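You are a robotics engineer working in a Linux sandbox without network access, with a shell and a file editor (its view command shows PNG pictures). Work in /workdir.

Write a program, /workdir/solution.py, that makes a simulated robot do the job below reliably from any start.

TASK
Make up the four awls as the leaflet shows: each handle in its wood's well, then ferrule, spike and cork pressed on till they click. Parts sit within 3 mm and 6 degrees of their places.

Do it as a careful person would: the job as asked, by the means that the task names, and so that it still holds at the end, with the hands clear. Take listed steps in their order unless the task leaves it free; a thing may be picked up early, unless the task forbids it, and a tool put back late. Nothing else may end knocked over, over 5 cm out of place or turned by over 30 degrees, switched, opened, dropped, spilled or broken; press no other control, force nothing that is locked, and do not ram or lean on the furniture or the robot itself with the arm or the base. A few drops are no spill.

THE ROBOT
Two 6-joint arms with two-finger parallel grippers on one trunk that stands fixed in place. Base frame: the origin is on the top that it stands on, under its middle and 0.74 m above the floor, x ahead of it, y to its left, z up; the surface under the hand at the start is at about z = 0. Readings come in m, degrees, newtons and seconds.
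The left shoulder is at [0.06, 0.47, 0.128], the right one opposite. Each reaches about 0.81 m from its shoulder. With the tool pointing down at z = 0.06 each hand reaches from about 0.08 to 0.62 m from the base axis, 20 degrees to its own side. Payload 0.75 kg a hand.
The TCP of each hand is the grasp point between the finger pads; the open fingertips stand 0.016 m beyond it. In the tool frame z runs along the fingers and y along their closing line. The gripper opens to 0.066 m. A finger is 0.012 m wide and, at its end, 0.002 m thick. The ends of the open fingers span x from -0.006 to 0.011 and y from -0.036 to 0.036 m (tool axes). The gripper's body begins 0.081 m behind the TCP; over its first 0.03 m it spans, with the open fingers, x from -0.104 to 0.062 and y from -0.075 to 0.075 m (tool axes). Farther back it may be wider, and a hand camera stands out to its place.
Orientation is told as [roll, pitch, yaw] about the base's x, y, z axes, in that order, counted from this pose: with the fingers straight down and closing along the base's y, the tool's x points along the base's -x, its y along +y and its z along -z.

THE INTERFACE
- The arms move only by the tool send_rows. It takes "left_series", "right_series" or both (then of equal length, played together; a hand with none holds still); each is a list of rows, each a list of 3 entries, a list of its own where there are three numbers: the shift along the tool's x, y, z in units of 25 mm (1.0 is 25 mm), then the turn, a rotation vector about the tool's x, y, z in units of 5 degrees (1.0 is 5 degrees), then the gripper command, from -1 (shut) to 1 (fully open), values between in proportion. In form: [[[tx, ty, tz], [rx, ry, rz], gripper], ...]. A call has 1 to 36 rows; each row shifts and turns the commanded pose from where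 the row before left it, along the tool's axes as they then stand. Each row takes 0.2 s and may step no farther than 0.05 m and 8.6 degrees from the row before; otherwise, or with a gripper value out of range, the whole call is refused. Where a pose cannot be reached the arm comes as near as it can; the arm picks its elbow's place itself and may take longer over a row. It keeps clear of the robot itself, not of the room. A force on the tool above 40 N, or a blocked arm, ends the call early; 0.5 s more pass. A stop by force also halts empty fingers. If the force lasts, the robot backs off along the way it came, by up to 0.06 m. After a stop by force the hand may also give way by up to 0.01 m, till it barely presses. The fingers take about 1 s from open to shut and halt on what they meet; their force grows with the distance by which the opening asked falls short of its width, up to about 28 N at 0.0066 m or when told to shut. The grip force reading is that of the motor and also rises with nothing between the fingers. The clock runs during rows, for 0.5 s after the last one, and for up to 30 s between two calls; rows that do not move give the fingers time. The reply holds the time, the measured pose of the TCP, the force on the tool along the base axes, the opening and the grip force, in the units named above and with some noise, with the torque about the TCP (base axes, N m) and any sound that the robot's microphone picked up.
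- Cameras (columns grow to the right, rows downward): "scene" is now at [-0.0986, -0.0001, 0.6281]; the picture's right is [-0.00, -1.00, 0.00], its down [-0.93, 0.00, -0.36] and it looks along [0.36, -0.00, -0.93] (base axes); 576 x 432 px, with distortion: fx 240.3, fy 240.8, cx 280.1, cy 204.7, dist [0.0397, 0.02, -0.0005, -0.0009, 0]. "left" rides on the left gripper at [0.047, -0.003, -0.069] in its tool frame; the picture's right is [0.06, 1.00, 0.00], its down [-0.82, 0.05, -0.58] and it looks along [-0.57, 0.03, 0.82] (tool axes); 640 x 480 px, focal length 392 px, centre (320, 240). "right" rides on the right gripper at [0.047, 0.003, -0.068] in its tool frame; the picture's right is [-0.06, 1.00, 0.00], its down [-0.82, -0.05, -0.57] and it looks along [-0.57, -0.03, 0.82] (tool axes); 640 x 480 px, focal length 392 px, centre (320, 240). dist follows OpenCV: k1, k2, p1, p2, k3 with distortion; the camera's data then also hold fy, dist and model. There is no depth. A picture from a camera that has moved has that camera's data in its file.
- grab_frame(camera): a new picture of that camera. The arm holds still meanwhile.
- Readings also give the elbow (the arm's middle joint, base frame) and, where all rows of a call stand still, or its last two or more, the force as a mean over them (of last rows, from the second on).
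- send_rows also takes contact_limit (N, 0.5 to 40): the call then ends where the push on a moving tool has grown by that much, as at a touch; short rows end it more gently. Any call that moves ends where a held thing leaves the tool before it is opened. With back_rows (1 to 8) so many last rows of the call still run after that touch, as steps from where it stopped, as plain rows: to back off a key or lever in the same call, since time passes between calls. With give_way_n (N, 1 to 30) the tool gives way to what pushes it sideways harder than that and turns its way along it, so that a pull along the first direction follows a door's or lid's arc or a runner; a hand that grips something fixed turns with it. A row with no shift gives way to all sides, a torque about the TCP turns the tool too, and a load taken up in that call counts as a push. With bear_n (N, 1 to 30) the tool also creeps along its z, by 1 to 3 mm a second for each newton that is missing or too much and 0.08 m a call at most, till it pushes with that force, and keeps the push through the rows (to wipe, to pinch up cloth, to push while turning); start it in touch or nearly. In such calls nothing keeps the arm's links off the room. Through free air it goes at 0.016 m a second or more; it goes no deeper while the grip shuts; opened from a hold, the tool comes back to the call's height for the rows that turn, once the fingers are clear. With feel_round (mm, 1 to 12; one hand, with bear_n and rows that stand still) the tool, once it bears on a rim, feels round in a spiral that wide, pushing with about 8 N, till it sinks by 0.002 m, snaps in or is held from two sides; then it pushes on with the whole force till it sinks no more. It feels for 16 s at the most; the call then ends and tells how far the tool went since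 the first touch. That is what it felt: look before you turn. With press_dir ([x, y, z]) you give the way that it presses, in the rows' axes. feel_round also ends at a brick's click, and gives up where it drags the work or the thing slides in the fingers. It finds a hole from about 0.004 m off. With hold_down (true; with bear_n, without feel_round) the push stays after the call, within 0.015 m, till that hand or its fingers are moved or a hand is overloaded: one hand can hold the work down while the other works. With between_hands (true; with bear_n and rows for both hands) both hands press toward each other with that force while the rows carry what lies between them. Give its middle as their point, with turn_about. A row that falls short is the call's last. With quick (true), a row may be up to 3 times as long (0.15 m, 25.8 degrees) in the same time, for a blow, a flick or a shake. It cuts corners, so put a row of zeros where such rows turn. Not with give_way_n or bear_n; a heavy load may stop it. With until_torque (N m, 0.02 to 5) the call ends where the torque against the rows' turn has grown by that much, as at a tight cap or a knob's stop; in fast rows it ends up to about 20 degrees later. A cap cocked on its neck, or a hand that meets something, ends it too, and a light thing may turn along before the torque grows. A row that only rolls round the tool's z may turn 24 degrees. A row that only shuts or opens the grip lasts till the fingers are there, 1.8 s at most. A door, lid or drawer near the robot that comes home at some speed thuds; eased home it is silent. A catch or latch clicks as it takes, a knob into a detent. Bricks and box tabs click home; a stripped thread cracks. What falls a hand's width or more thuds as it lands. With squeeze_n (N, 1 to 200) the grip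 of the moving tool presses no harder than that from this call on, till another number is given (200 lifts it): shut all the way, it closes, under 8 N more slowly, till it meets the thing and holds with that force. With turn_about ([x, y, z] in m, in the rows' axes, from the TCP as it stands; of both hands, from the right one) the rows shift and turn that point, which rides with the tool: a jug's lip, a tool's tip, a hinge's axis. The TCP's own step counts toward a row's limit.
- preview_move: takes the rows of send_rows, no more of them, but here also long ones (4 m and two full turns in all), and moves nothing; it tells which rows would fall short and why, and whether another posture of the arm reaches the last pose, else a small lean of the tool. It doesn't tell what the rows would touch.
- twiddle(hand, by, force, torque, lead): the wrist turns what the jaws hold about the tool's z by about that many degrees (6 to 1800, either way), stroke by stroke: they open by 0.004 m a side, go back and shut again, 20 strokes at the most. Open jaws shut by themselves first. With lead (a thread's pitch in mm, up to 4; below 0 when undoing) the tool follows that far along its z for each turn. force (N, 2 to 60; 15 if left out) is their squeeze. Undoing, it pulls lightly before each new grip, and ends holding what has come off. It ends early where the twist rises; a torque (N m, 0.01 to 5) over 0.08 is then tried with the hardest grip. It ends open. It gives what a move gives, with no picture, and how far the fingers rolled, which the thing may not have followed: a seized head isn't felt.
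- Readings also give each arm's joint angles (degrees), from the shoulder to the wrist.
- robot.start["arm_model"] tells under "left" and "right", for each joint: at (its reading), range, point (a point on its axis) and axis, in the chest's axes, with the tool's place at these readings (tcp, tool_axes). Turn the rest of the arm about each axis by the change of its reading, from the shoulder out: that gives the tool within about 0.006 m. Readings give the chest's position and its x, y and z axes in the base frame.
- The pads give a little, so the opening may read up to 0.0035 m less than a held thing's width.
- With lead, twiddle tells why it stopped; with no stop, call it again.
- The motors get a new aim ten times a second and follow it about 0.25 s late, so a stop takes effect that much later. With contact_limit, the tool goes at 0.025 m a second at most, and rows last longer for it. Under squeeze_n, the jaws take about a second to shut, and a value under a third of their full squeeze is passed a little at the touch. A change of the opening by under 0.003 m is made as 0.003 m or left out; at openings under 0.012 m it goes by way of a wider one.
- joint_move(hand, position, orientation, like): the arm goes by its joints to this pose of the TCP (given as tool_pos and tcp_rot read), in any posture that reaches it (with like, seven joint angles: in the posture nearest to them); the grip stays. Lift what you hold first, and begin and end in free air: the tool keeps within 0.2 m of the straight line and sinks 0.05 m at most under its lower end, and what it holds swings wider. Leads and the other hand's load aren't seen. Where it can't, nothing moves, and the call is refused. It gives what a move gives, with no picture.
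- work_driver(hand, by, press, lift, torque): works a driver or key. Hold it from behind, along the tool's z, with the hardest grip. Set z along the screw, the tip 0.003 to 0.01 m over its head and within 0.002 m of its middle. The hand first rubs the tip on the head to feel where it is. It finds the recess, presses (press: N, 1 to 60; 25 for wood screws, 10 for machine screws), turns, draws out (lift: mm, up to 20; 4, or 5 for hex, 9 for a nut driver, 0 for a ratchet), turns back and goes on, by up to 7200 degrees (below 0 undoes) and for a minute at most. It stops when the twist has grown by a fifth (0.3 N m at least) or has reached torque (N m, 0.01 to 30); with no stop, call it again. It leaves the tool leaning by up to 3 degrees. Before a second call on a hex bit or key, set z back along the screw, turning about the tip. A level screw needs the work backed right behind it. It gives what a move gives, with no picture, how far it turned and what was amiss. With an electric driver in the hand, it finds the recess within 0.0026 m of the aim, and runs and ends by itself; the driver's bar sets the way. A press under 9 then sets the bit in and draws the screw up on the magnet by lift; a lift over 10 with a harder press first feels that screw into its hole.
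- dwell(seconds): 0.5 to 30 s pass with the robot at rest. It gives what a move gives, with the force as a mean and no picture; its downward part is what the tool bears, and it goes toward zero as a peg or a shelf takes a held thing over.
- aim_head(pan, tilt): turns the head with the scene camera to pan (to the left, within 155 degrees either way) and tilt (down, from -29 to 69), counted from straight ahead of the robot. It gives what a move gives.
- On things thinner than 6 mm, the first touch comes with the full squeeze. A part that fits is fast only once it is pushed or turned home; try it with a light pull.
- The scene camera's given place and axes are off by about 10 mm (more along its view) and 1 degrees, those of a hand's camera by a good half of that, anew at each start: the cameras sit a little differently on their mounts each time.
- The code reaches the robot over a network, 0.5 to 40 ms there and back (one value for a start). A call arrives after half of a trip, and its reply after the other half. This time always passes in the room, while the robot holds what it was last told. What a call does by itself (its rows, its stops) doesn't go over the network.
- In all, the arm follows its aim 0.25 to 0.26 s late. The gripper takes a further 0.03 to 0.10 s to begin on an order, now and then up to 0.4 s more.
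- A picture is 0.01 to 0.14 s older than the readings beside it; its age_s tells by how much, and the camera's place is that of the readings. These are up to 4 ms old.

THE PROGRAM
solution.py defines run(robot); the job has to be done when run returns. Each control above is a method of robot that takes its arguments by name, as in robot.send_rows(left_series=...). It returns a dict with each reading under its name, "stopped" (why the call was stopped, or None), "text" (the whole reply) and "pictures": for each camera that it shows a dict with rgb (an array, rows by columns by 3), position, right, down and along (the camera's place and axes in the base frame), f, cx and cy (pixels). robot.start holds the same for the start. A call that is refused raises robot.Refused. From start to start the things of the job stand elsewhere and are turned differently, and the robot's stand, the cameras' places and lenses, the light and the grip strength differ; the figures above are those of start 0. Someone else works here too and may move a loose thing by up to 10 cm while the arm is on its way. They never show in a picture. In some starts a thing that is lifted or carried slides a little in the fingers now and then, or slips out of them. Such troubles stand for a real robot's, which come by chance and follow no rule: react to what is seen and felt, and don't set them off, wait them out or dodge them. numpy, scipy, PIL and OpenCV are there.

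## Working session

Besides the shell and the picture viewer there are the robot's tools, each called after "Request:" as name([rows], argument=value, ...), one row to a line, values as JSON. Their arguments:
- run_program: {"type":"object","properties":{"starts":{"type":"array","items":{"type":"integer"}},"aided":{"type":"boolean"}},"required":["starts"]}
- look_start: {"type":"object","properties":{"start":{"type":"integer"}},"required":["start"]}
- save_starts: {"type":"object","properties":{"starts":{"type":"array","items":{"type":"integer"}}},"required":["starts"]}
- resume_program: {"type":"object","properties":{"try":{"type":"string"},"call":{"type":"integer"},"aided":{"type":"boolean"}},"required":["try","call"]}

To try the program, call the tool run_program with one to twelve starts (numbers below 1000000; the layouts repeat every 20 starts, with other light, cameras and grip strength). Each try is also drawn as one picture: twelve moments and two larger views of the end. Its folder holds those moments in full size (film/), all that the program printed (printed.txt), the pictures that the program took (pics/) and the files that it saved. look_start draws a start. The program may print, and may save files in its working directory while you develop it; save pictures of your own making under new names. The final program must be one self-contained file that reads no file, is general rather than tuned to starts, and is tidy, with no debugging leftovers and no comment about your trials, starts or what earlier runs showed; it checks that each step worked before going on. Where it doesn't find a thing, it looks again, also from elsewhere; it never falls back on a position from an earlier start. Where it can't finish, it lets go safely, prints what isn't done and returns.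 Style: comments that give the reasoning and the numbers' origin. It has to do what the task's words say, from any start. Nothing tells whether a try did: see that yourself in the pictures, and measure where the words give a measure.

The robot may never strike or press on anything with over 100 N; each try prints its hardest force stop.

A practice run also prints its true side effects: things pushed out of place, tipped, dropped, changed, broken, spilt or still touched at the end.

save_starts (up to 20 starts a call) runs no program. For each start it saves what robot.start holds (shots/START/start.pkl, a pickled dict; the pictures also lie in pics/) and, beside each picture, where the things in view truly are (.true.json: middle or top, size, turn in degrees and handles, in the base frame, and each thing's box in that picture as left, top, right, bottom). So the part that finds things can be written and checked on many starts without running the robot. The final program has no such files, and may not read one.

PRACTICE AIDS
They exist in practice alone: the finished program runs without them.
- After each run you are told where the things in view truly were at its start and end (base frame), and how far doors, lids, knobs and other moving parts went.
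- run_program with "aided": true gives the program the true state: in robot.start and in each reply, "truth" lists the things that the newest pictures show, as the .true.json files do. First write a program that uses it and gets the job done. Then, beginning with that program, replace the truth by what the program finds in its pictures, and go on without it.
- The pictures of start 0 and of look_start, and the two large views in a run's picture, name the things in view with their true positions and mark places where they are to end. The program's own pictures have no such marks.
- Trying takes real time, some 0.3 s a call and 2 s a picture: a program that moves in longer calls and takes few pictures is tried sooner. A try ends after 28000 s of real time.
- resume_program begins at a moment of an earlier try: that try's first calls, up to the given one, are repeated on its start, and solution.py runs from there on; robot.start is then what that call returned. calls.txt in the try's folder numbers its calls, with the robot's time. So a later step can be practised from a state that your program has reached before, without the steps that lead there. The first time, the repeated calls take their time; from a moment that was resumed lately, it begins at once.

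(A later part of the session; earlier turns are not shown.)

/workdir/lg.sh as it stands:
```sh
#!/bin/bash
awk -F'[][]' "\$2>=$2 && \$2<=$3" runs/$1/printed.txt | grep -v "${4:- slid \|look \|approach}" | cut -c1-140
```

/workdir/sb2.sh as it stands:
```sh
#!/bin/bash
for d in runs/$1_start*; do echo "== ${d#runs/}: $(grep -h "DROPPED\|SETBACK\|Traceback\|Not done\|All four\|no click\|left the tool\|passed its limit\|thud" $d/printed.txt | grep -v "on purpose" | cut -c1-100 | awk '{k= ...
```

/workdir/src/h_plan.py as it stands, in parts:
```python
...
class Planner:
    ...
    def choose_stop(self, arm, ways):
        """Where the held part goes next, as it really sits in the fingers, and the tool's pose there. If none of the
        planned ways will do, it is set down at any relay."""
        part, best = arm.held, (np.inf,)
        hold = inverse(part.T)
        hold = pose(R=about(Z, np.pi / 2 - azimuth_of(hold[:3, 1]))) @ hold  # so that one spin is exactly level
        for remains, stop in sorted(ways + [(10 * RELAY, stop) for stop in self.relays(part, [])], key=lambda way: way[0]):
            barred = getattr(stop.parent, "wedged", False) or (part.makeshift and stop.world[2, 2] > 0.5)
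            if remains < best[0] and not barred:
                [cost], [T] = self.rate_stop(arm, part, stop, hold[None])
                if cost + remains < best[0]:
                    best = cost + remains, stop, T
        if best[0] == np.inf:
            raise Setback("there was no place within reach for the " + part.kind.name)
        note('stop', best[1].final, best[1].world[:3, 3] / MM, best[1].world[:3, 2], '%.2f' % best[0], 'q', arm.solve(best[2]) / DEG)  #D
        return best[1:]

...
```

```bash
cd /workdir; ./sb2.sh 045 | sed 's/DROPPED /D /g; s/\.[0-9]//g; s/  */ /g' | cut -c1-1300; for r in 68 69 72 73 75 77; do echo == $r; grep -A14 "makeshift" runs/045_start$r/printed.txt | grep "makeshift\|grip " | awk '/makeshift/{printf "\n%s", $0; n=0; next} n++==0{printf " ->%s", $NF}' | sed 's/makeshift //; s/  */ /g' | cut -c1-120; done
```

```text
== 045_start68: [94] D handle [207 194 79]; [115] D handle [362 150 65]; [135] D handle [197 450 78]; [273] the fingers missed the handle; [650] D spike [ 419 -271 101]; [721] D spike [ 404 -224 92]; [734] the spike was not seen; (x3) [804] the fingers missed the spike; [811] the spike was gone; (x3) [1060] the fingers missed the spike; [1098] the spike was not seen; (x2) Not done: ['the spike of the purpleheart awl']; 
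== 045_start69: [102] D handle [393 291 81]; [123] D handle [239 330 77]; [144] D handle [143 341 91]; [474] D spike [ 448 -168 94]; [532] D spike [ 432 -205 92]; [591] D spike [ 408 -237 98]; Not done: []; 
== 045_start72: [88] D handle [209 378 87]; [108] D handle [197 211 72]; [129] D handle [321 469 82]; [625] D spike [379 -83 70]; [635] something stood in the way to the spike; [649] D spike [379 -81 70]; [659] something stood in the way to the spike; Not done: ['the handle of the padauk awl', 'the ferrule of the padauk awl', 'the spike of the padauk; 
== 045_start73: [86] D handle [354 -24 69]; [107] D handle [189 167 81]; [156] D handle [254 307 83]; [463] D spike [ 234 -338 109]; [484] D spike [ 231 -298 108]; [591] D spike [ 234 -216 108]; Not done: []; 
== 045_start75: [82] D handle [287 338 73]; [102] D handle [203 411 80]; [123] D handle [181 94 67]; [478] D spike [ 381 -303 99]; [537] D spike [ 368 -271 104]; [562] D spike [ 335 -186 89]; [575] the spike was not seen; [589] the fingers missed the spike; [641] the spike was not seen; (x7) Not done: ['the spike of the boxwood awl', 'the spike of the padauk awl', 'the spike of the purplehe; 
== 045_start77: [102] D handle [264 -17 63]; [122] D handle [158 183 80]; [143] D handle [332 206 68]; [482] D spike [ 361 -293 94]; [502] D spike [ 441 -393 98]; [624] the spike was not seen; (x10) Not done: ['the spike of the padauk awl', 'the spike of the purpleheart awl']; 
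== 68

[239] left 0.50 [ 0.0 0.0 22.0] skew 18.75 [ 0.2 -0.1 -1.0] 52.76 ->33.80
[791] right 1.19 [-5.0 0.0 24.0] skew -32.61 [-0.3 0.3 -0.9] 25.52
[807] right 2.24 [-3.2 0.0 24.0] skew -0.00 [-0.0 0.1 -1.0] 17.70
[856] right 0.84 [-4.2 0.0 75.0] skew -19.68 [-0.1 0.2 -1.0] 21.58
[1031] right 1.42 [ 0.0 0.0 24.0] skew 0.00 [-0.0 0.0 -1.0] 17.70
[1040] right 0.66 [-4.9 0.0 58.0] skew -18.75 [-0.4 0.1 -0.9] 21.58
== 69

[686] right 1.74 [-3.9 0.0 41.0] skew -0.00 [ 0.2 0.2 -1.0] 17.70
[820] right 0.54 [ 0.0 0.0 58.0] skew -18.06 [ 0.0 -0.0 -1.0] 21.58
[962] right 3.48 [-3.5 3.0 57.8] skew 19.92 [-0.0 -0.1 -1.0] 21.58 ->3.50
== 72

[209] left 4.49 [ 0.0 -0.0 22.0] skew 0.00 [-0.4 -0.6 -0.7] 47.00 ->32.50
[264] left 0.88 [ 0.0 0.0 22.0] skew -34.39 [ 0.0 -0.0 -1.0] 61.29 ->33.00
== 73

[641] right 3.62 [ 0.0 0.0 58.0] skew -18.06 [-0.1 -0.0 -1.0] 21.58
[754] right 1.54 [-0.0 0.0 41.0] skew 19.68 [ 0.2 -0.1 -1.0] 21.58
[887] right 0.82 [ 0.0 0.0 41.0] skew 0.00 [-0.2 0.1 -1.0] 17.70 ->3.70
== 75

[215] left 1.08 [ 0.0 0.0 55.0] skew -0.00 [-0.0 0.4 -0.9] 35.00 ->20.60
[751] right 0.83 [-2.7 0.0 75.0] skew 0.00 [-0.0 0.0 -1.0] 17.70
== 77

[512] right 3.22 [ 0.0 0.0 41.0] skew -34.85 [ 0.0 -0.2 -1.0] 25.52 ->1.90
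[681] right 0.94 [-2.7 0.0 41.0] skew 20.00 [ 0.0 0.0 -1.0] 21.58
```

```bash
cd /workdir && ./lg.sh 045_start68 721 812 " slid \|look \|approach\|trim\|costs" | cut -c1-120 | head -70; ls runs/045_start72/film
```

```text
[721] DROPPED spike [ 404.3 -224.2   92.8]
[724] SETBACK dropped on purpose
[726] forget spike [ 404.2 -223.9  132.7]
[731] vacancy spike [316.8  -5.9 113.6] 0
[731] vacancy spike [316.8  58.0 113.6] 0
[731] vacancy spike [ 382.6 -150.7   54.2] 0.16
[731] vacancy spike [ 396.2 -188.3   54.2] 0.23
[731] vacancy spike [ 409.8 -226.0   54.3] 0.22
[731] block [ 403.3 -207.3   13.2] 19.76 [  0.9   1.0   1.0 135.0   0.9]
[731] new spike None [ 475.3 -213.4    2.5] 0.00 [ 1.0  1.0  1.1 80.0  0.8]
[731] plan spike [ 425.1 -264.9   54.5] right 0.90 15 to [316.9  58.1]
[731] TRUTH unmodelled steel spike [ 473.0 -212.0    2.0] 90
[734] forget spike [ 488.9 -332.6    2.5]
[734] new spike None [ 473.8 -212.8    2.5] 0.00 [ 0.9  0.8  1.0 67.0  0.8]
[734] base 0.61 part 0.24 [  1.1 -61.8   6.2] [ 0.1 -0.1]
[734] see spike 0.24
[734] SETBACK the spike was not seen
[737] plan spike [ 424.7 -265.4   54.4] right 1.45 15 to [316.9  58.1]
[740] base 0.51 part 0.24 [  1.1 -61.8   6.2] [ 0.1 -0.1]
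[740] see spike 0.24
[740] SETBACK the spike was not seen
[743] plan spike [ 424.0 -266.2   54.4] right 1.90 15 to [316.9  58.1]
[747] base 0.65 part 0.10 [  1.1 -61.8   6.2] [ 0.1 -0.1]
[747] see spike 0.10
[747] forget spike [ 424.3 -263.9   55.4]
[747] SETBACK the spike was not seen
[753] vacancy spike [ 422.4 -262.2   53.7] 0.49
[759] vacancy spike [316.8  -5.9 113.6] 0.42
[759] vacancy spike [316.1  57.6 113.3] 0.57
[759] vacancy spike [ 381.2 -150.2   53.6] 0
[759] vacancy spike [ 394.8 -187.8   53.6] 0
[759] vacancy spike [ 408.3 -225.4   53.6] 0
[759] vacancy spike [ 421.8 -263.1   53.6] 0
[770] vacancy spike [316.8  -5.9 113.6] 0
[770] vacancy spike [316.8  58.0 113.6] 0
[770] vacancy spike [ 383.3 -150.2   53.6] 0.16
[770] vacancy spike [ 396.8 -187.9   53.6] 0.29
[770] vacancy spike [ 410.4 -225.5   53.6] 0
[784] vacancy spike [ 382.5 -151.0   54.8] 0.20
[784] vacancy spike [ 395.9 -188.6   54.7] 0.27
[784] vacancy spike [ 409.4 -226.3   54.6] 0.39
[784] vacancy spike [ 422.7 -264.7   54.4] 0.61
[788] vacancy spike [316.8  -5.9 113.6] 0
[788] vacancy spike [316.8  58.0 113.6] 0
[791] plan spike [ 472.7 -210.9    2.5] right 3.75 -55 to [316.9  58.1]
[791] makeshift right 1.19 [-5.0  0.0 24.0] skew -32.61 [-0.3  0.3 -0.9] 25.52
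[795] vacancy spike [316.8  -5.9 113.6] 0
[795] vacancy spike [316.8  58.0 113.6] 0
[795] vacancy spike [ 382.1 -153.0   53.3] 0
[795] vacancy spike [ 395.4 -190.7   53.2] 0
[795] vacancy spike [ 408.8 -228.4   53.2] 0.13
[795] vacancy spike [ 422.1 -266.1   53.1] 0
[795] see spike 1.12
[797] see spike 0.57
[799] felt [ 1.1 -0.1  8.7] [1.3, 0.7, 0.7]
[800] felt [ 1.1 -0.2  8.7] [0.5, -0.8, 2.2]
[802] grip spike 0.00
[804] SETBACK the fingers missed the spike
[807] plan spike [ 473.1 -215.1    3.9] right 3.96 -55 to [316.9  58.1]
[807] makeshift right 2.24 [-3.2  0.0 24.0] skew -0.00 [-0.0  0.1 -1.0] 17.70
[811] vacancy spike [ 382.4 -152.8   53.5] 0
[811] vacancy spike [ 395.9 -190.5   53.5] 0
[811] vacancy spike [ 409.3 -228.1   53.5] 0.10
[811] vacancy spike [ 422.7 -265.8   53.5] 0
[811] forget spike [ 478.4 -212.1    5.6]
[811] new spike None [ 482.0 -208.2    2.5] 0.00 [ 1.0  0.9  1.1 69.0  0.5]
[811] SETBACK the spike was gone
00_0s.png
01_42s.png
02_102s.png
03_154s.png
04_249s.png
05_350s.png
06_553s.png
07_765s.png
08_952s.png
09_1112s.png
10_1374s.png
11_1526s.png
```

View /workdir/runs/045_start72/film.png

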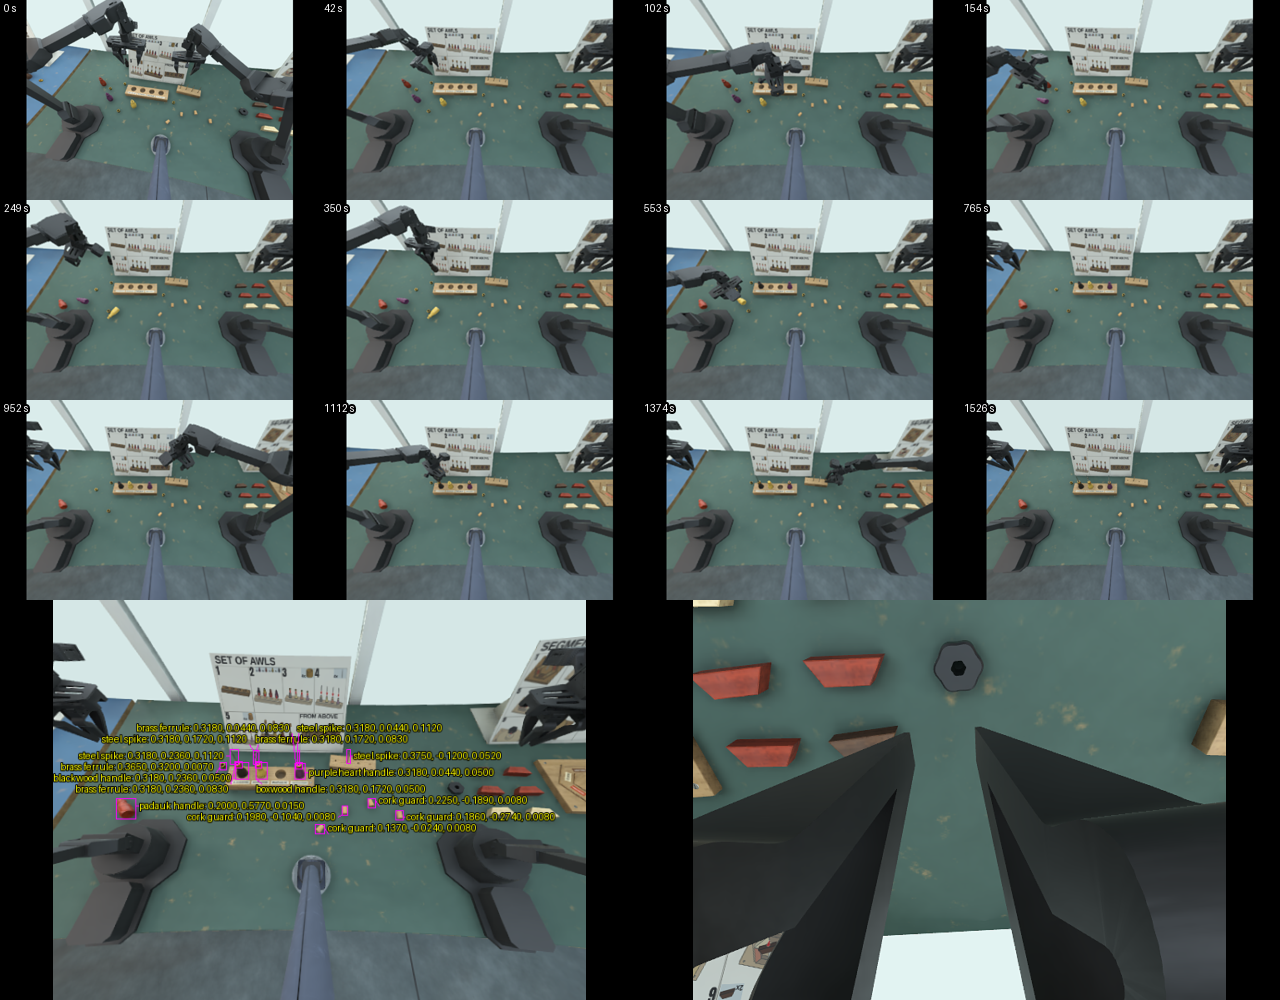

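```bash
cd /workdir && ls && wc -l src/* && cat mk.sh mkfinal.sh lg.sh sb2.sh && ls runs | tail -20
```

```text
__pycache__
allT.pkl
an.py
band.pkl
calfits.pkl
census.py
cmpf.py
cview.py
dev.py
devhook.py
dips.py
e1.py
e10.py
e11.py
e2.py
e3.py
e4.py
e5.py
e6.py
e7.py
e8.py
e9.py
ed.py
final_copy.py
fing.pkl
head.txt
heard.py
lg.sh
lint.py
map.py
mk.sh
mkfinal.sh
montage.py
old
p1.py
p10.py
p11.py
p2.py
p3.py
p4.py
p5.py
p6.py
p7.py
p8.py
p9.py
pics
plot.py
pv.py
py
pz.py
rackfit.pkl
racks.pkl
runs
sb.sh
sb2.sh
sheet.py
shots
solution.py
src
start0
t_band.py
t_band2.py
t_band3.py
t_band4.py
t_blk.py
t_c16.py
t_click.py
t_cmd.py
t_colour.py
t_det.py
t_f2.py
t_fall.py
t_h.py
t_j.py
t_j2.py
t_j3.py
t_j4.py
t_j5.py
t_label.py
t_p2.py
t_p3.py
t_palm.py
t_plan.py
t_rel.py
t_slide.py
t_surv.py
t_surv2.py
t_surv3.py
t_tilt.py
t_time.py
t_tr.py
t_vac.py
t_wedge.py
t_x.py
tail.txt
top0.py
top1.py
v
vis0.py
   102 src/a_geom.py
    42 src/b_chain.py
   422 src/c_vision.py
   270 src/d_arm.py
   130 src/e_room.py
   386 src/f_find.py
   384 src/g_bench.py
   284 src/h_plan.py
   369 src/i_job.py
  2389 total
#!/bin/bash
cd /workdir && cat src/[a-i]_*.py devhook.py ${1:-e5.py} > solution.py && python -m py_compile solution.py
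#!/bin/bash
cd /workdir && cat head.txt src/[a-i]_*.py tail.txt | grep -v '#D$' > solution.py && python -m py_compile solution.py && python lint.py && cp solution.py final_copy.py
#!/bin/bash
awk -F'[][]' "\$2>=$2 && \$2<=$3" runs/$1/printed.txt | grep -v "${4:- slid \|look \|approach}" | cut -c1-140
#!/bin/bash
for d in runs/$1_start*; do echo "== ${d#runs/}: $(grep -h "DROPPED\|SETBACK\|Traceback\|Not done\|All four\|no click\|left the tool\|passed its limit\|thud" $d/printed.txt | grep -v "on purpose" | cut -c1-100 | awk '{k=$0; sub(/^\[[0-9]+\] /,"",k); if(k==p){c++} else {if(c)printf "(x%d) ",c+1; c=0; printf "%s; ",$0}; p=k} END{if(c)printf "(x%d)",c+1}' | sed 's/SETBACK //g; s/All four awls are made up.; /OK/')"; done
043_start100
043_start101
043_start102
043_start103
043_start104
043_start105
043_start106
043_start107
043_start108
043_start109
043_start110
043_start111
044_start108
044_start109
045_start68
045_start69
045_start72
045_start73
045_start75
045_start77
```

```bash
cd /workdir && ./sb2.sh 045 2>&1 | head -120
```

```text
== 045_start68: [94] DROPPED handle [207.9 194.9  79.6]; [115] DROPPED handle [362.1 150.1  65.3]; [135] DROPPED handle [197.2 450.3  78.4]; [273] the fingers missed the handle; [650] DROPPED spike [ 419.3 -271.5  101.7]; [721] DROPPED spike [ 404.3 -224.2   92.8]; [734] the spike was not seen; (x3) [804] the fingers missed the spike; [811] the spike was gone; (x3) [1060] the fingers missed the spike; [1098] the spike was not seen; (x2) Not done: ['the spike of the purpleheart awl']; 
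== 045_start69: [102] DROPPED handle [393.5 291.0  81.0]; [123] DROPPED handle [239.2 330.6  77.0]; [144] DROPPED handle [143.3 341.6  91.4]; [474] DROPPED spike [ 448.9 -168.9   94.4]; [532] DROPPED spike [ 432.4 -205.3   92.7]; [591] DROPPED spike [ 408.6 -237.3   98.7]; Not done: []; 
== 045_start72: [88] DROPPED handle [209.2 378.1  87.4]; [108] DROPPED handle [197.8 211.3  72.4]; [129] DROPPED handle [321.9 469.0  82.0]; [625] DROPPED spike [379.2 -83.0  70.2]; [635] something stood in the way to the spike; [649] DROPPED spike [379.3 -81.9  70.9]; [659] something stood in the way to the spike; Not done: ['the handle of the padauk awl', 'the ferrule of the padauk awl', 'the spike of the padauk; 
== 045_start73: [86] DROPPED handle [354.6 -24.7  69.3]; [107] DROPPED handle [189.4 167.3  81.3]; [156] DROPPED handle [254.8 307.6  83.1]; [463] DROPPED spike [ 234.9 -338.9  109.0]; [484] DROPPED spike [ 231.9 -298.3  108.7]; [591] DROPPED spike [ 234.1 -216.6  108.2]; Not done: []; 
== 045_start75: [82] DROPPED handle [287.7 338.3  73.9]; [102] DROPPED handle [203.1 411.0  80.3]; [123] DROPPED handle [181.3  94.6  67.1]; [478] DROPPED spike [ 381.2 -303.3   99.4]; [537] DROPPED spike [ 368.1 -271.2  104.1]; [562] DROPPED spike [ 335.2 -186.5   89.2]; [575] the spike was not seen; [589] the fingers missed the spike; [641] the spike was not seen; (x7) Not done: ['the spike of the boxwood awl', 'the spike of the padauk awl', 'the spike of the purplehe; 
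== 045_start77: [102] DROPPED handle [264.1 -17.4  63.6]; [122] DROPPED handle [158.8 183.6  80.6]; [143] DROPPED handle [332.0 206.8  68.7]; [482] DROPPED spike [ 361.8 -293.6   94.3]; [502] DROPPED spike [ 441.6 -393.8   98.9]; [624] the spike was not seen; (x10) Not done: ['the spike of the padauk awl', 'the spike of the purpleheart awl']; 
```

```bash
cd /workdir && cat src/i_job.py
```

```text
# ---------------------------------------------------------------- the job

class Job:
    """Works through the leaflet. Every move is chosen from what the bench holds at that moment, so
    after a setback the work simply goes on from what is seen."""

    def __init__(self, robot):
        self.robot, self.bench = robot, Bench(robot)
        self.room, self.planner = self.bench.room, Planner(self.bench)
        self.ways, self.deliveries = [], 0  # for the held part: where it may go, and how often that has been tried

    @contextmanager
    def attempt(self, arm, T):
        """A pose stays on the planner's list of failures unless the work at it goes through."""
        self.planner.failed.append((arm, T))
        yield
        self.planner.failed.pop()

    # ---- the hand's moves

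    def approach(self, arm, part, T, opening, gap=0.0):
        """Brings the empty hand to a pose at a part, or a gap above it, looking twice on the way. Returns the
        pose as corrected."""
        arm.set_opening(opening, wait=False)
        self.room.travel(arm, shifted(T, 0.09 * way_back(T)))
        station = (apply(T, PAD) - part.world[:3, 3]) @ part.world[:3, 2] * UP
        for far in (True, False):
            before = part.world
            self.bench.see(arm, part, far)
            R = rotation_onto(before[:3, 2], part.world[:3, 2]) if not part.on_end else np.eye(3)
            moved = pose(apply(part.world, station), R) @ pose(-apply(before, station)) @ T
            note('approach', part.kind.name, far, twist_to(T, moved) * TW)  #D
            if (length(twist_to(T, moved).reshape(2, 3)) > [0.015, 15 * DEG]).any():
                raise Setback(f"the {part.kind.name} was not where it had been")
            T = off_ground(moved, opening, part)
            if far:
                way = arm.solve(np.array([shifted(T, back * way_back(T)) for back in (0, 0.03, 0.06)]))
                skip = self.bench.company(part.parent) + [part]
                if self.room.clearance(arm, way, opening, skip, landing=True).min() < -1.5 * MM:
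                    raise Setback(f"something stood in the way to the {part.kind.name}")
            arm.slide(shifted(T, 0.03 * way_back(T) if far else gap * UP))
        for _ in range(2):
            pad, goal = apply(arm.hand.T, PAD), apply(T, PAD) + gap * UP
            note('trim', (goal - pad) / MM)  #D
            if length(goal - pad) < 1.2 * MM:  # every move errs by about half of that
                break
            arm.trim(pad, goal)
        return T

    def withdraw(self, arm, opening):
        arm.set_opening(opening)
        arm.held = None
        arm.slide(0.06 * way_back(arm.hand.T))

    def leave(self, arm, part):
        """Withdraws from a part, and if it sits in something, sees afresh that both stand as they should."""
        self.withdraw(arm, max(part.kind.opening, arm.opening + LEEWAY))
        if part.parent:
            arm.sighted.clear()
            self.bench.see(arm, part, far=False)
        elif part.makeshift:
            self.find_again(arm, part)

    def find_again(self, arm, part):
        """After a makeshift move, any sight of the part counts for more than where it was meant to go."""
        part.range, part.shifts = 1, part.shifts + 1
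        self.bench.notice(arm, self.bench.look(arm), keen=True)

    def take(self, arm, part, T, opening):
        kind, depth = part.kind, self.planner.resting(part).depth
        pad = apply(self.approach(arm, part, T, opening), PAD)
        # The hand's height is less sure than a lying spike is thick, so the tips feel for the table.
        if kind is SPIKES and abs(part.slope) < 3 * DEG:
            if arm.feel_down(apply(arm.hand.T, PAD), pad - 8 * MM * UP):
                arm.relax()
                part.T = shifted(part.T, (apply(arm.hand.T, PAD)[2] - pad[2] + 0.8 * MM) * UP)
        arm.set_opening(0)
        note('grip', kind.name, arm.opening / MM)  #D
        if not part.fits(arm.opening):
            self.withdraw(arm, opening)
            raise Setback(f"the fingers missed the {kind.name}")
        # The pads have centred it between them.
        part.attach(arm.hand)
        axis, pad = part.T[:3, 2], apply(part.T, UP * apply(inverse(part.T), PAD))
        part.T = pose(pad * [1, 0, 1], rotation_onto(axis, axis * [1, 0, 1])) @ pose(-pad) @ part.T
        part.hold, part.seated, arm.held = part.T, False, part
        arm.slide((depth + HOVER) * UP, step=0.005)
        arm.slide(way_in(arm.hand.T))
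        self.size_up(arm)

    def drag(self, part):
        """Draws a part along the table, where it cannot fall however it sits in the fingers."""
        arm, T, opening, shift = self.planner.choose_drag(part)
        with self.attempt(arm, T):
            self.approach(arm, part, T, opening)
            arm.set_opening(0)
            note('pinch', arm.opening / MM)  #D
            arm.slide(shift + 2 * MM * UP, step=0.005)
            part.T = shifted(part.T, shift)
            self.withdraw(arm, opening)
        self.find_again(arm, part)

    def fetch(self, plan):
        """Takes a part as planned, or else does something to bring it within reach."""
        part, arm, T, opening = plan.part, plan.arm, plan.T, plan.part.kind.opening
        self.ways, self.deliveries, part.makeshift = plan.ways, 0, not arm
        if part.makeshift:
            if part.parent or part.shifts >= 4:
                raise Setback(f"the {part.kind.name} was out of reach")
            if part.on_end or not part.kind.long:
                return self.drag(part)
            arm, T, opening = self.planner.choose_makeshift(part)
        with self.attempt(arm, T):
            self.take(arm, part, T, opening)

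    def straighten(self):
        """Sets a wedged awl upright by its topmost part. Tells whether there was one."""
        for handle in self.bench.of_kind(HANDLES):
            if handle.wedged:
                top = max(self.bench.riders(handle), key=lambda part: STEPS.index(part.kind))
                arm, T = self.planner.choose_pinch(top)
                with self.attempt(arm, T):
                    self.approach(arm, top, T, top.kind.opening)
                    arm.set_opening(0)
                    note('straighten', arm.opening / MM, handle.T[:2, 2] / DEG)  #D
                    arm.slide(self.bench.rack.T @ self.bench.socket(handle.wood) @ inverse(handle.world) @ arm.hand.T, step=0.003)
                    handle.wedged = False
                    self.leave(arm, top)
                return True
        return False

    def over(self, arm, stop, height):
        """The tool pose that holds the part in line with its stop, at a height over the mouth."""
        T, axis = arm.held.world, UP if stop.parent else stop.world[:3, 2]
        return pose(stop.mouth + height * UP, rotation_onto(T[:3, 2], axis)) @ pose(-T[:3, 3]) @ arm.hand.T

    def size_up(self, arm, base=None):
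        """Looks at the held part, and at the awl or block that it is to go in."""
        picture = self.bench.look(arm)
        if isinstance(base, Part):
            self.bench.see_base(arm, picture, base)
            note('base', base.T[:3, 3] / MM, base.T[:2, 2] / DEG)  #D
        if not arm.held.makeshift:
            self.bench.see_held(arm, picture)
        if not arm.held.fits(arm.opening):
            raise Setback(f"the {arm.held.kind.name} was not between the fingers")
        return picture

    def insert(self, arm, stop):
        """Lines the part up and dips it in. One picture tells least along its line of sight, so further tries go that way."""
        part, further = arm.held, 0
        for offset in (0, 0, 1.5, -1.5, 3, -3):
            picture = self.size_up(arm, stop.parent)
            for _ in range(2):
                note('line up', (stop.mouth + HOVER * UP - part.world[:3, 3]) / MM, 'axis', part.world[:2, 2] / DEG)  #D
                near = length(stop.mouth + HOVER * UP - part.world[:3, 3]) < 3 * MM
                if near and angle_between(part.world[:3, 2], UP) < 2 * DEG:
                    break
                arm.slide(self.over(arm, stop, HOVER))
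                picture = self.size_up(arm, stop.parent)
            aim = stop.mouth + (further + offset * MM) * unit((part.world[:3, 3] - picture.eye) * [1, 1, 0])
            for _ in range(3):
                if length((aim - part.world[:3, 3])[:2]) > 0.8 * MM:
                    arm.trim(part.world[:3, 3], aim + 0.8 * HOVER * UP)
                    note('trimmed', (part.world[:3, 3] - aim) / MM)  #D
            # A spike that seems to have slid may have swung instead, and then its foot is that much higher than it seems.
            slid = length(apply(arm.hand.T, PAD) - part.world[:3, 3]) - SPIKES.station
            proof = 4 * MM + (part.kind is SPIKES) * np.clip(slid - 1 * MM, 0, 12 * MM)
            arm.feel_down(part.world[:3, 3], aim - (proof + 2 * MM) * UP)
            note('dipped', offset, further / MM, (part.world[:3, 3] - aim) / MM, self.robot.last[arm.side + '_force'])  #D
            self.size_up(arm)
            foot, pad = part.world[:3, 3], apply(arm.hand.T, PAD)
            sunk = stop.mouth[2] - foot[2]
            note('dipped seen', (foot - stop.mouth) / MM, proof / MM)  #D
            if sunk > proof:
                return
            # A foot that seems to be below the rim on which it stands is nearer to the camera than it seems.
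            further = np.clip(0.5 * sunk, -1.2 * MM, 1.2 * MM)
            if part.kind is SPIKES and abs(sunk) > 3 * MM:
                true_foot = picture.on_level(picture.project(foot)[0], stop.mouth[2])
                part.world = pose(true_foot, rotation_onto(pad - foot, pad - true_foot)) @ pose(-foot) @ part.world
                part.hold, further = part.T, 0
            arm.trim(part.world[:3, 3], aim + HOVER * UP)
        raise Setback(f"the {part.kind.name} would not go in")

    def lower(self, arm, stop):
        """Lowers the part until it is borne. In a hole that must be at about the right height: beside a spike,
        a cork goes down just as easily."""
        part, rest = arm.held, stop.world[:3, 3]
        if stop.parent and part.world[2, 3] > rest[2] + 7 * MM:
            arm.slide(self.over(arm, stop, 5 * MM - stop.depth), step=0.004)
            note('lowered', (part.world[:3, 3] - rest) / MM, self.robot.last[arm.side + '_force'])  #D
        borne = arm.feel_down(part.world[:3, 3], rest - (7 if stop.parent else 12) * MM * UP)
        arm.relax()
        if stop.parent and not (borne and part.world[2, 3] - rest[2] < 5 * MM + 0.1 * stop.depth):
            arm.slide((stop.mouth[2] + HOVER - part.world[2, 3]) * UP, step=0.004)
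            raise Setback(f"the {part.kind.name} did not come to rest in its place")

    def deliver(self, arm, stop, T):
        """Takes the held part to a stop and leaves it there."""
        part, kind, clicks = arm.held, arm.held.kind, arm.clicks
        self.room.travel(arm, shifted(T, (stop.depth + HOVER) * UP + way_in(T)))
        hold = part.T
        picture = self.size_up(arm, stop.parent)
        if (length(twist_to(hold, part.T).reshape(2, 3)) > [0.012, 8 * DEG]).any():
            raise Setback(f"the {kind.name} slid in the fingers")
        if not stop.parent:
            self.bench.notice(arm, picture, keen=False)
            if any(length(other.middle - stop.mouth) < 0.025 for other in self.bench.parts):
                raise Setback("the place for setting down was taken")
        arm.slide(self.over(arm, stop, HOVER))
        if stop.parent:
            self.insert(arm, stop)
        else:
            self.size_up(arm)
        self.lower(arm, stop)
        part.parent, part.T, part.range = stop.parent, stop.T, 0.2
        part.clicked = arm.clicks > clicks and bool(self.bench.company(stop.parent))
        part.seated = stop.final or part.clicked
        self.leave(arm, part)

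    def press(self, part):
        """Presses a part that sits on its awl till it clicks."""
        kind = part.kind
        arm, T, point, opening = self.planner.choose_press(part)
        clicks, gap = arm.clicks, 0 if kind is SPIKES else 3 * MM
        with self.attempt(arm, T):
            T = self.approach(arm, part, T, opening, gap)
            if kind is SPIKES:
                arm.set_opening(0)
                note('grip', kind.name, arm.opening / MM)  #D
            else:
                arm.feel_down(apply(arm.hand.T, point), apply(T, point) - 7 * MM * UP)
            # The stiffest, the ferrule, takes 15 to 24 N on top of the joints' friction.
            part.presses += arm.clicks == clicks and arm.press(apply(arm.hand.T, point), 30, 7 * MM)
            part.clicked = arm.clicks > clicks
            if part.presses == 2 and kind is FERRULES:  # it clicks only one way up, and after a fall that cannot be seen
                part.T, part.seated, part.presses = part.turned_over(), False, 0
            elif part.presses == 2:
                print(f"The {kind.name} of the {part.parent.wood.lower()} awl will go no farther, but no click was heard.")
                part.clicked = True
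            if kind is not SPIKES:
                arm.slide(6 * MM * UP)
            self.leave(arm, part)
            if not part.clicked:
                raise Setback(f"the {kind.name} did not click")

    # ---- the order of things

    def goals(self, kind, parts, early):
        """Where parts may go to stay. Spikes fill the wells from the far end, so that an empty handle
        nearer to the block can pass them from one arm to the other."""
        if kind is HANDLES:
            return [Stop(kind, self.bench.socket(part.wood), self.bench.rack, True, part.wood) for part in parts]
        handles = self.bench.wanting(SPIKES if early else kind)
        if kind is SPIKES:
            handles = [max(handles, key=lambda handle: length(handle.middle - parts[0].middle))]
        return [Stop(kind, pose(UP * kind.home), handle, True) for handle in handles]

    def put_down(self):
        """Takes a held part to its next stop, or after three failures to any relay, to be gripped anew. Tells
        whether there was one."""
        for arm in self.bench.arms:
            if arm.held:
                self.deliveries += 1
                stop, T = self.planner.choose_stop(arm, self.ways if self.deliveries <= 3 else [])
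                with self.attempt(arm, T):
                    self.deliver(arm, stop, T)
                return True
        return False

    def advance(self, kind, early=False):
        """Does the next thing toward fitting all parts of a kind, or if early toward having them where they
        can be reached later. Tells whether there was any."""
        bench = self.bench
        if self.put_down() or self.straighten():
            return True
        seated = [part for part in bench.of_kind(kind) if part.seated]
        for part in seated:
            if not part.clicked and kind is not HANDLES:
                self.press(part)
                return True

        def spare():
            placed = [part.wood for part in seated if part.wood]
            return [part for part in bench.of_kind(kind) if not part.seated and part.wood not in placed]

        wanted = 4 - len(seated) if kind is HANDLES else len(bench.wanting(SPIKES if early else kind))
        # A part that has just gone missing is sought at once, lest the hand land on it.
        near = bench.last_place.pop(kind, None)
        bench.search(lambda: len(spare()) >= wanted, near, 12 if near is not None else 0)
        if not wanted or not bench.search(spare, near):
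            return False
        parts = [part for part in spare() if kind is FERRULES and part.parent] or spare()  # one that is to come off goes first
        plan = self.planner.choose_grip(parts, self.goals(kind, parts, early), early)
        if plan:
            self.fetch(plan)
        return bool(plan)

    def inspect(self):
        """Looks once more at each cork that is on, and so at its awl."""
        if self.straighten():
            return True
        for cork in [part for part in self.bench.of_kind(CORKS) if part.clicked]:
            arm, T, _, opening = self.planner.choose_press(cork)
            with self.attempt(arm, T):
                self.room.travel(arm, shifted(T, 0.09 * way_back(T)))
                self.bench.see(arm, cork, far=True)

    def recover(self):
        """Finds out whether a held part is still there, and lifts the hands clear."""
        for arm in self.bench.arms:
            try:
                if arm.held:
                    arm.set_opening(0)
                    if not arm.held.fits(arm.opening):
                        self.bench.forget(arm.held)
                        arm.held = None
                elif arm.grip == -1:
                    arm.set_opening(arm.opening + 0.014)
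                if arm.hand.T[2, 3] < 0.2:
                    arm.slide(0.04 * UP)
                arm.get_in_step()
            except (Setback, self.robot.Refused) as trouble:
                print("While backing off:", trouble)

    def persist(self, step, patience):
        """Repeats a step until it has nothing more to do, or has failed too often."""
        while patience:
            try:
                if not step():
                    return True
            except Exception as trouble:  # besides setbacks: a refused call, or a fit with nothing to go on
                print("Setback:", trouble)
                isinstance(trouble, Setback) or traceback.print_exc(file=sys.stdout)  #D
                note('SETBACK', trouble)  #D
                patience -= 1
                self.recover()
        return False

    def survey(self, most):
        self.bench.search(lambda: all(len(self.bench.of_kind(kind)) >= 4 for kind in STEPS), most=most)

    def work(self):
        self.persist(lambda: self.survey(25), 3)
        for kind in STEPS:
            if kind is SPIKES:
                self.persist(lambda: self.survey(25), 3)
                self.persist(lambda: self.advance(CORKS, early=True), 6)
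            self.persist(lambda: self.advance(kind), 12)
        self.persist(self.inspect, 4)

    def undone(self):
        done = {(part.parent.wood if part.clicked else part.wood, part.kind)
                for part in self.bench.parts if part.clicked or (part.seated and part.kind is HANDLES)}
        return [f"the {kind.name} of the {wood.lower()} awl" for kind in STEPS for wood in WOODS if (wood, kind) not in done]

    def run(self):
        if self.persist(self.bench.draw_back, 3) and self.persist(self.bench.prepare, 3):
            self.work()
            if self.undone():
                self.work()
        self.ways = []
        self.persist(self.put_down, 4)
        for arm in self.bench.arms:
            self.persist(lambda: self.room.park(arm), 3)
        print("Not done: " + ", ".join(self.undone()) if self.undone() else "All four awls are made up.")
```

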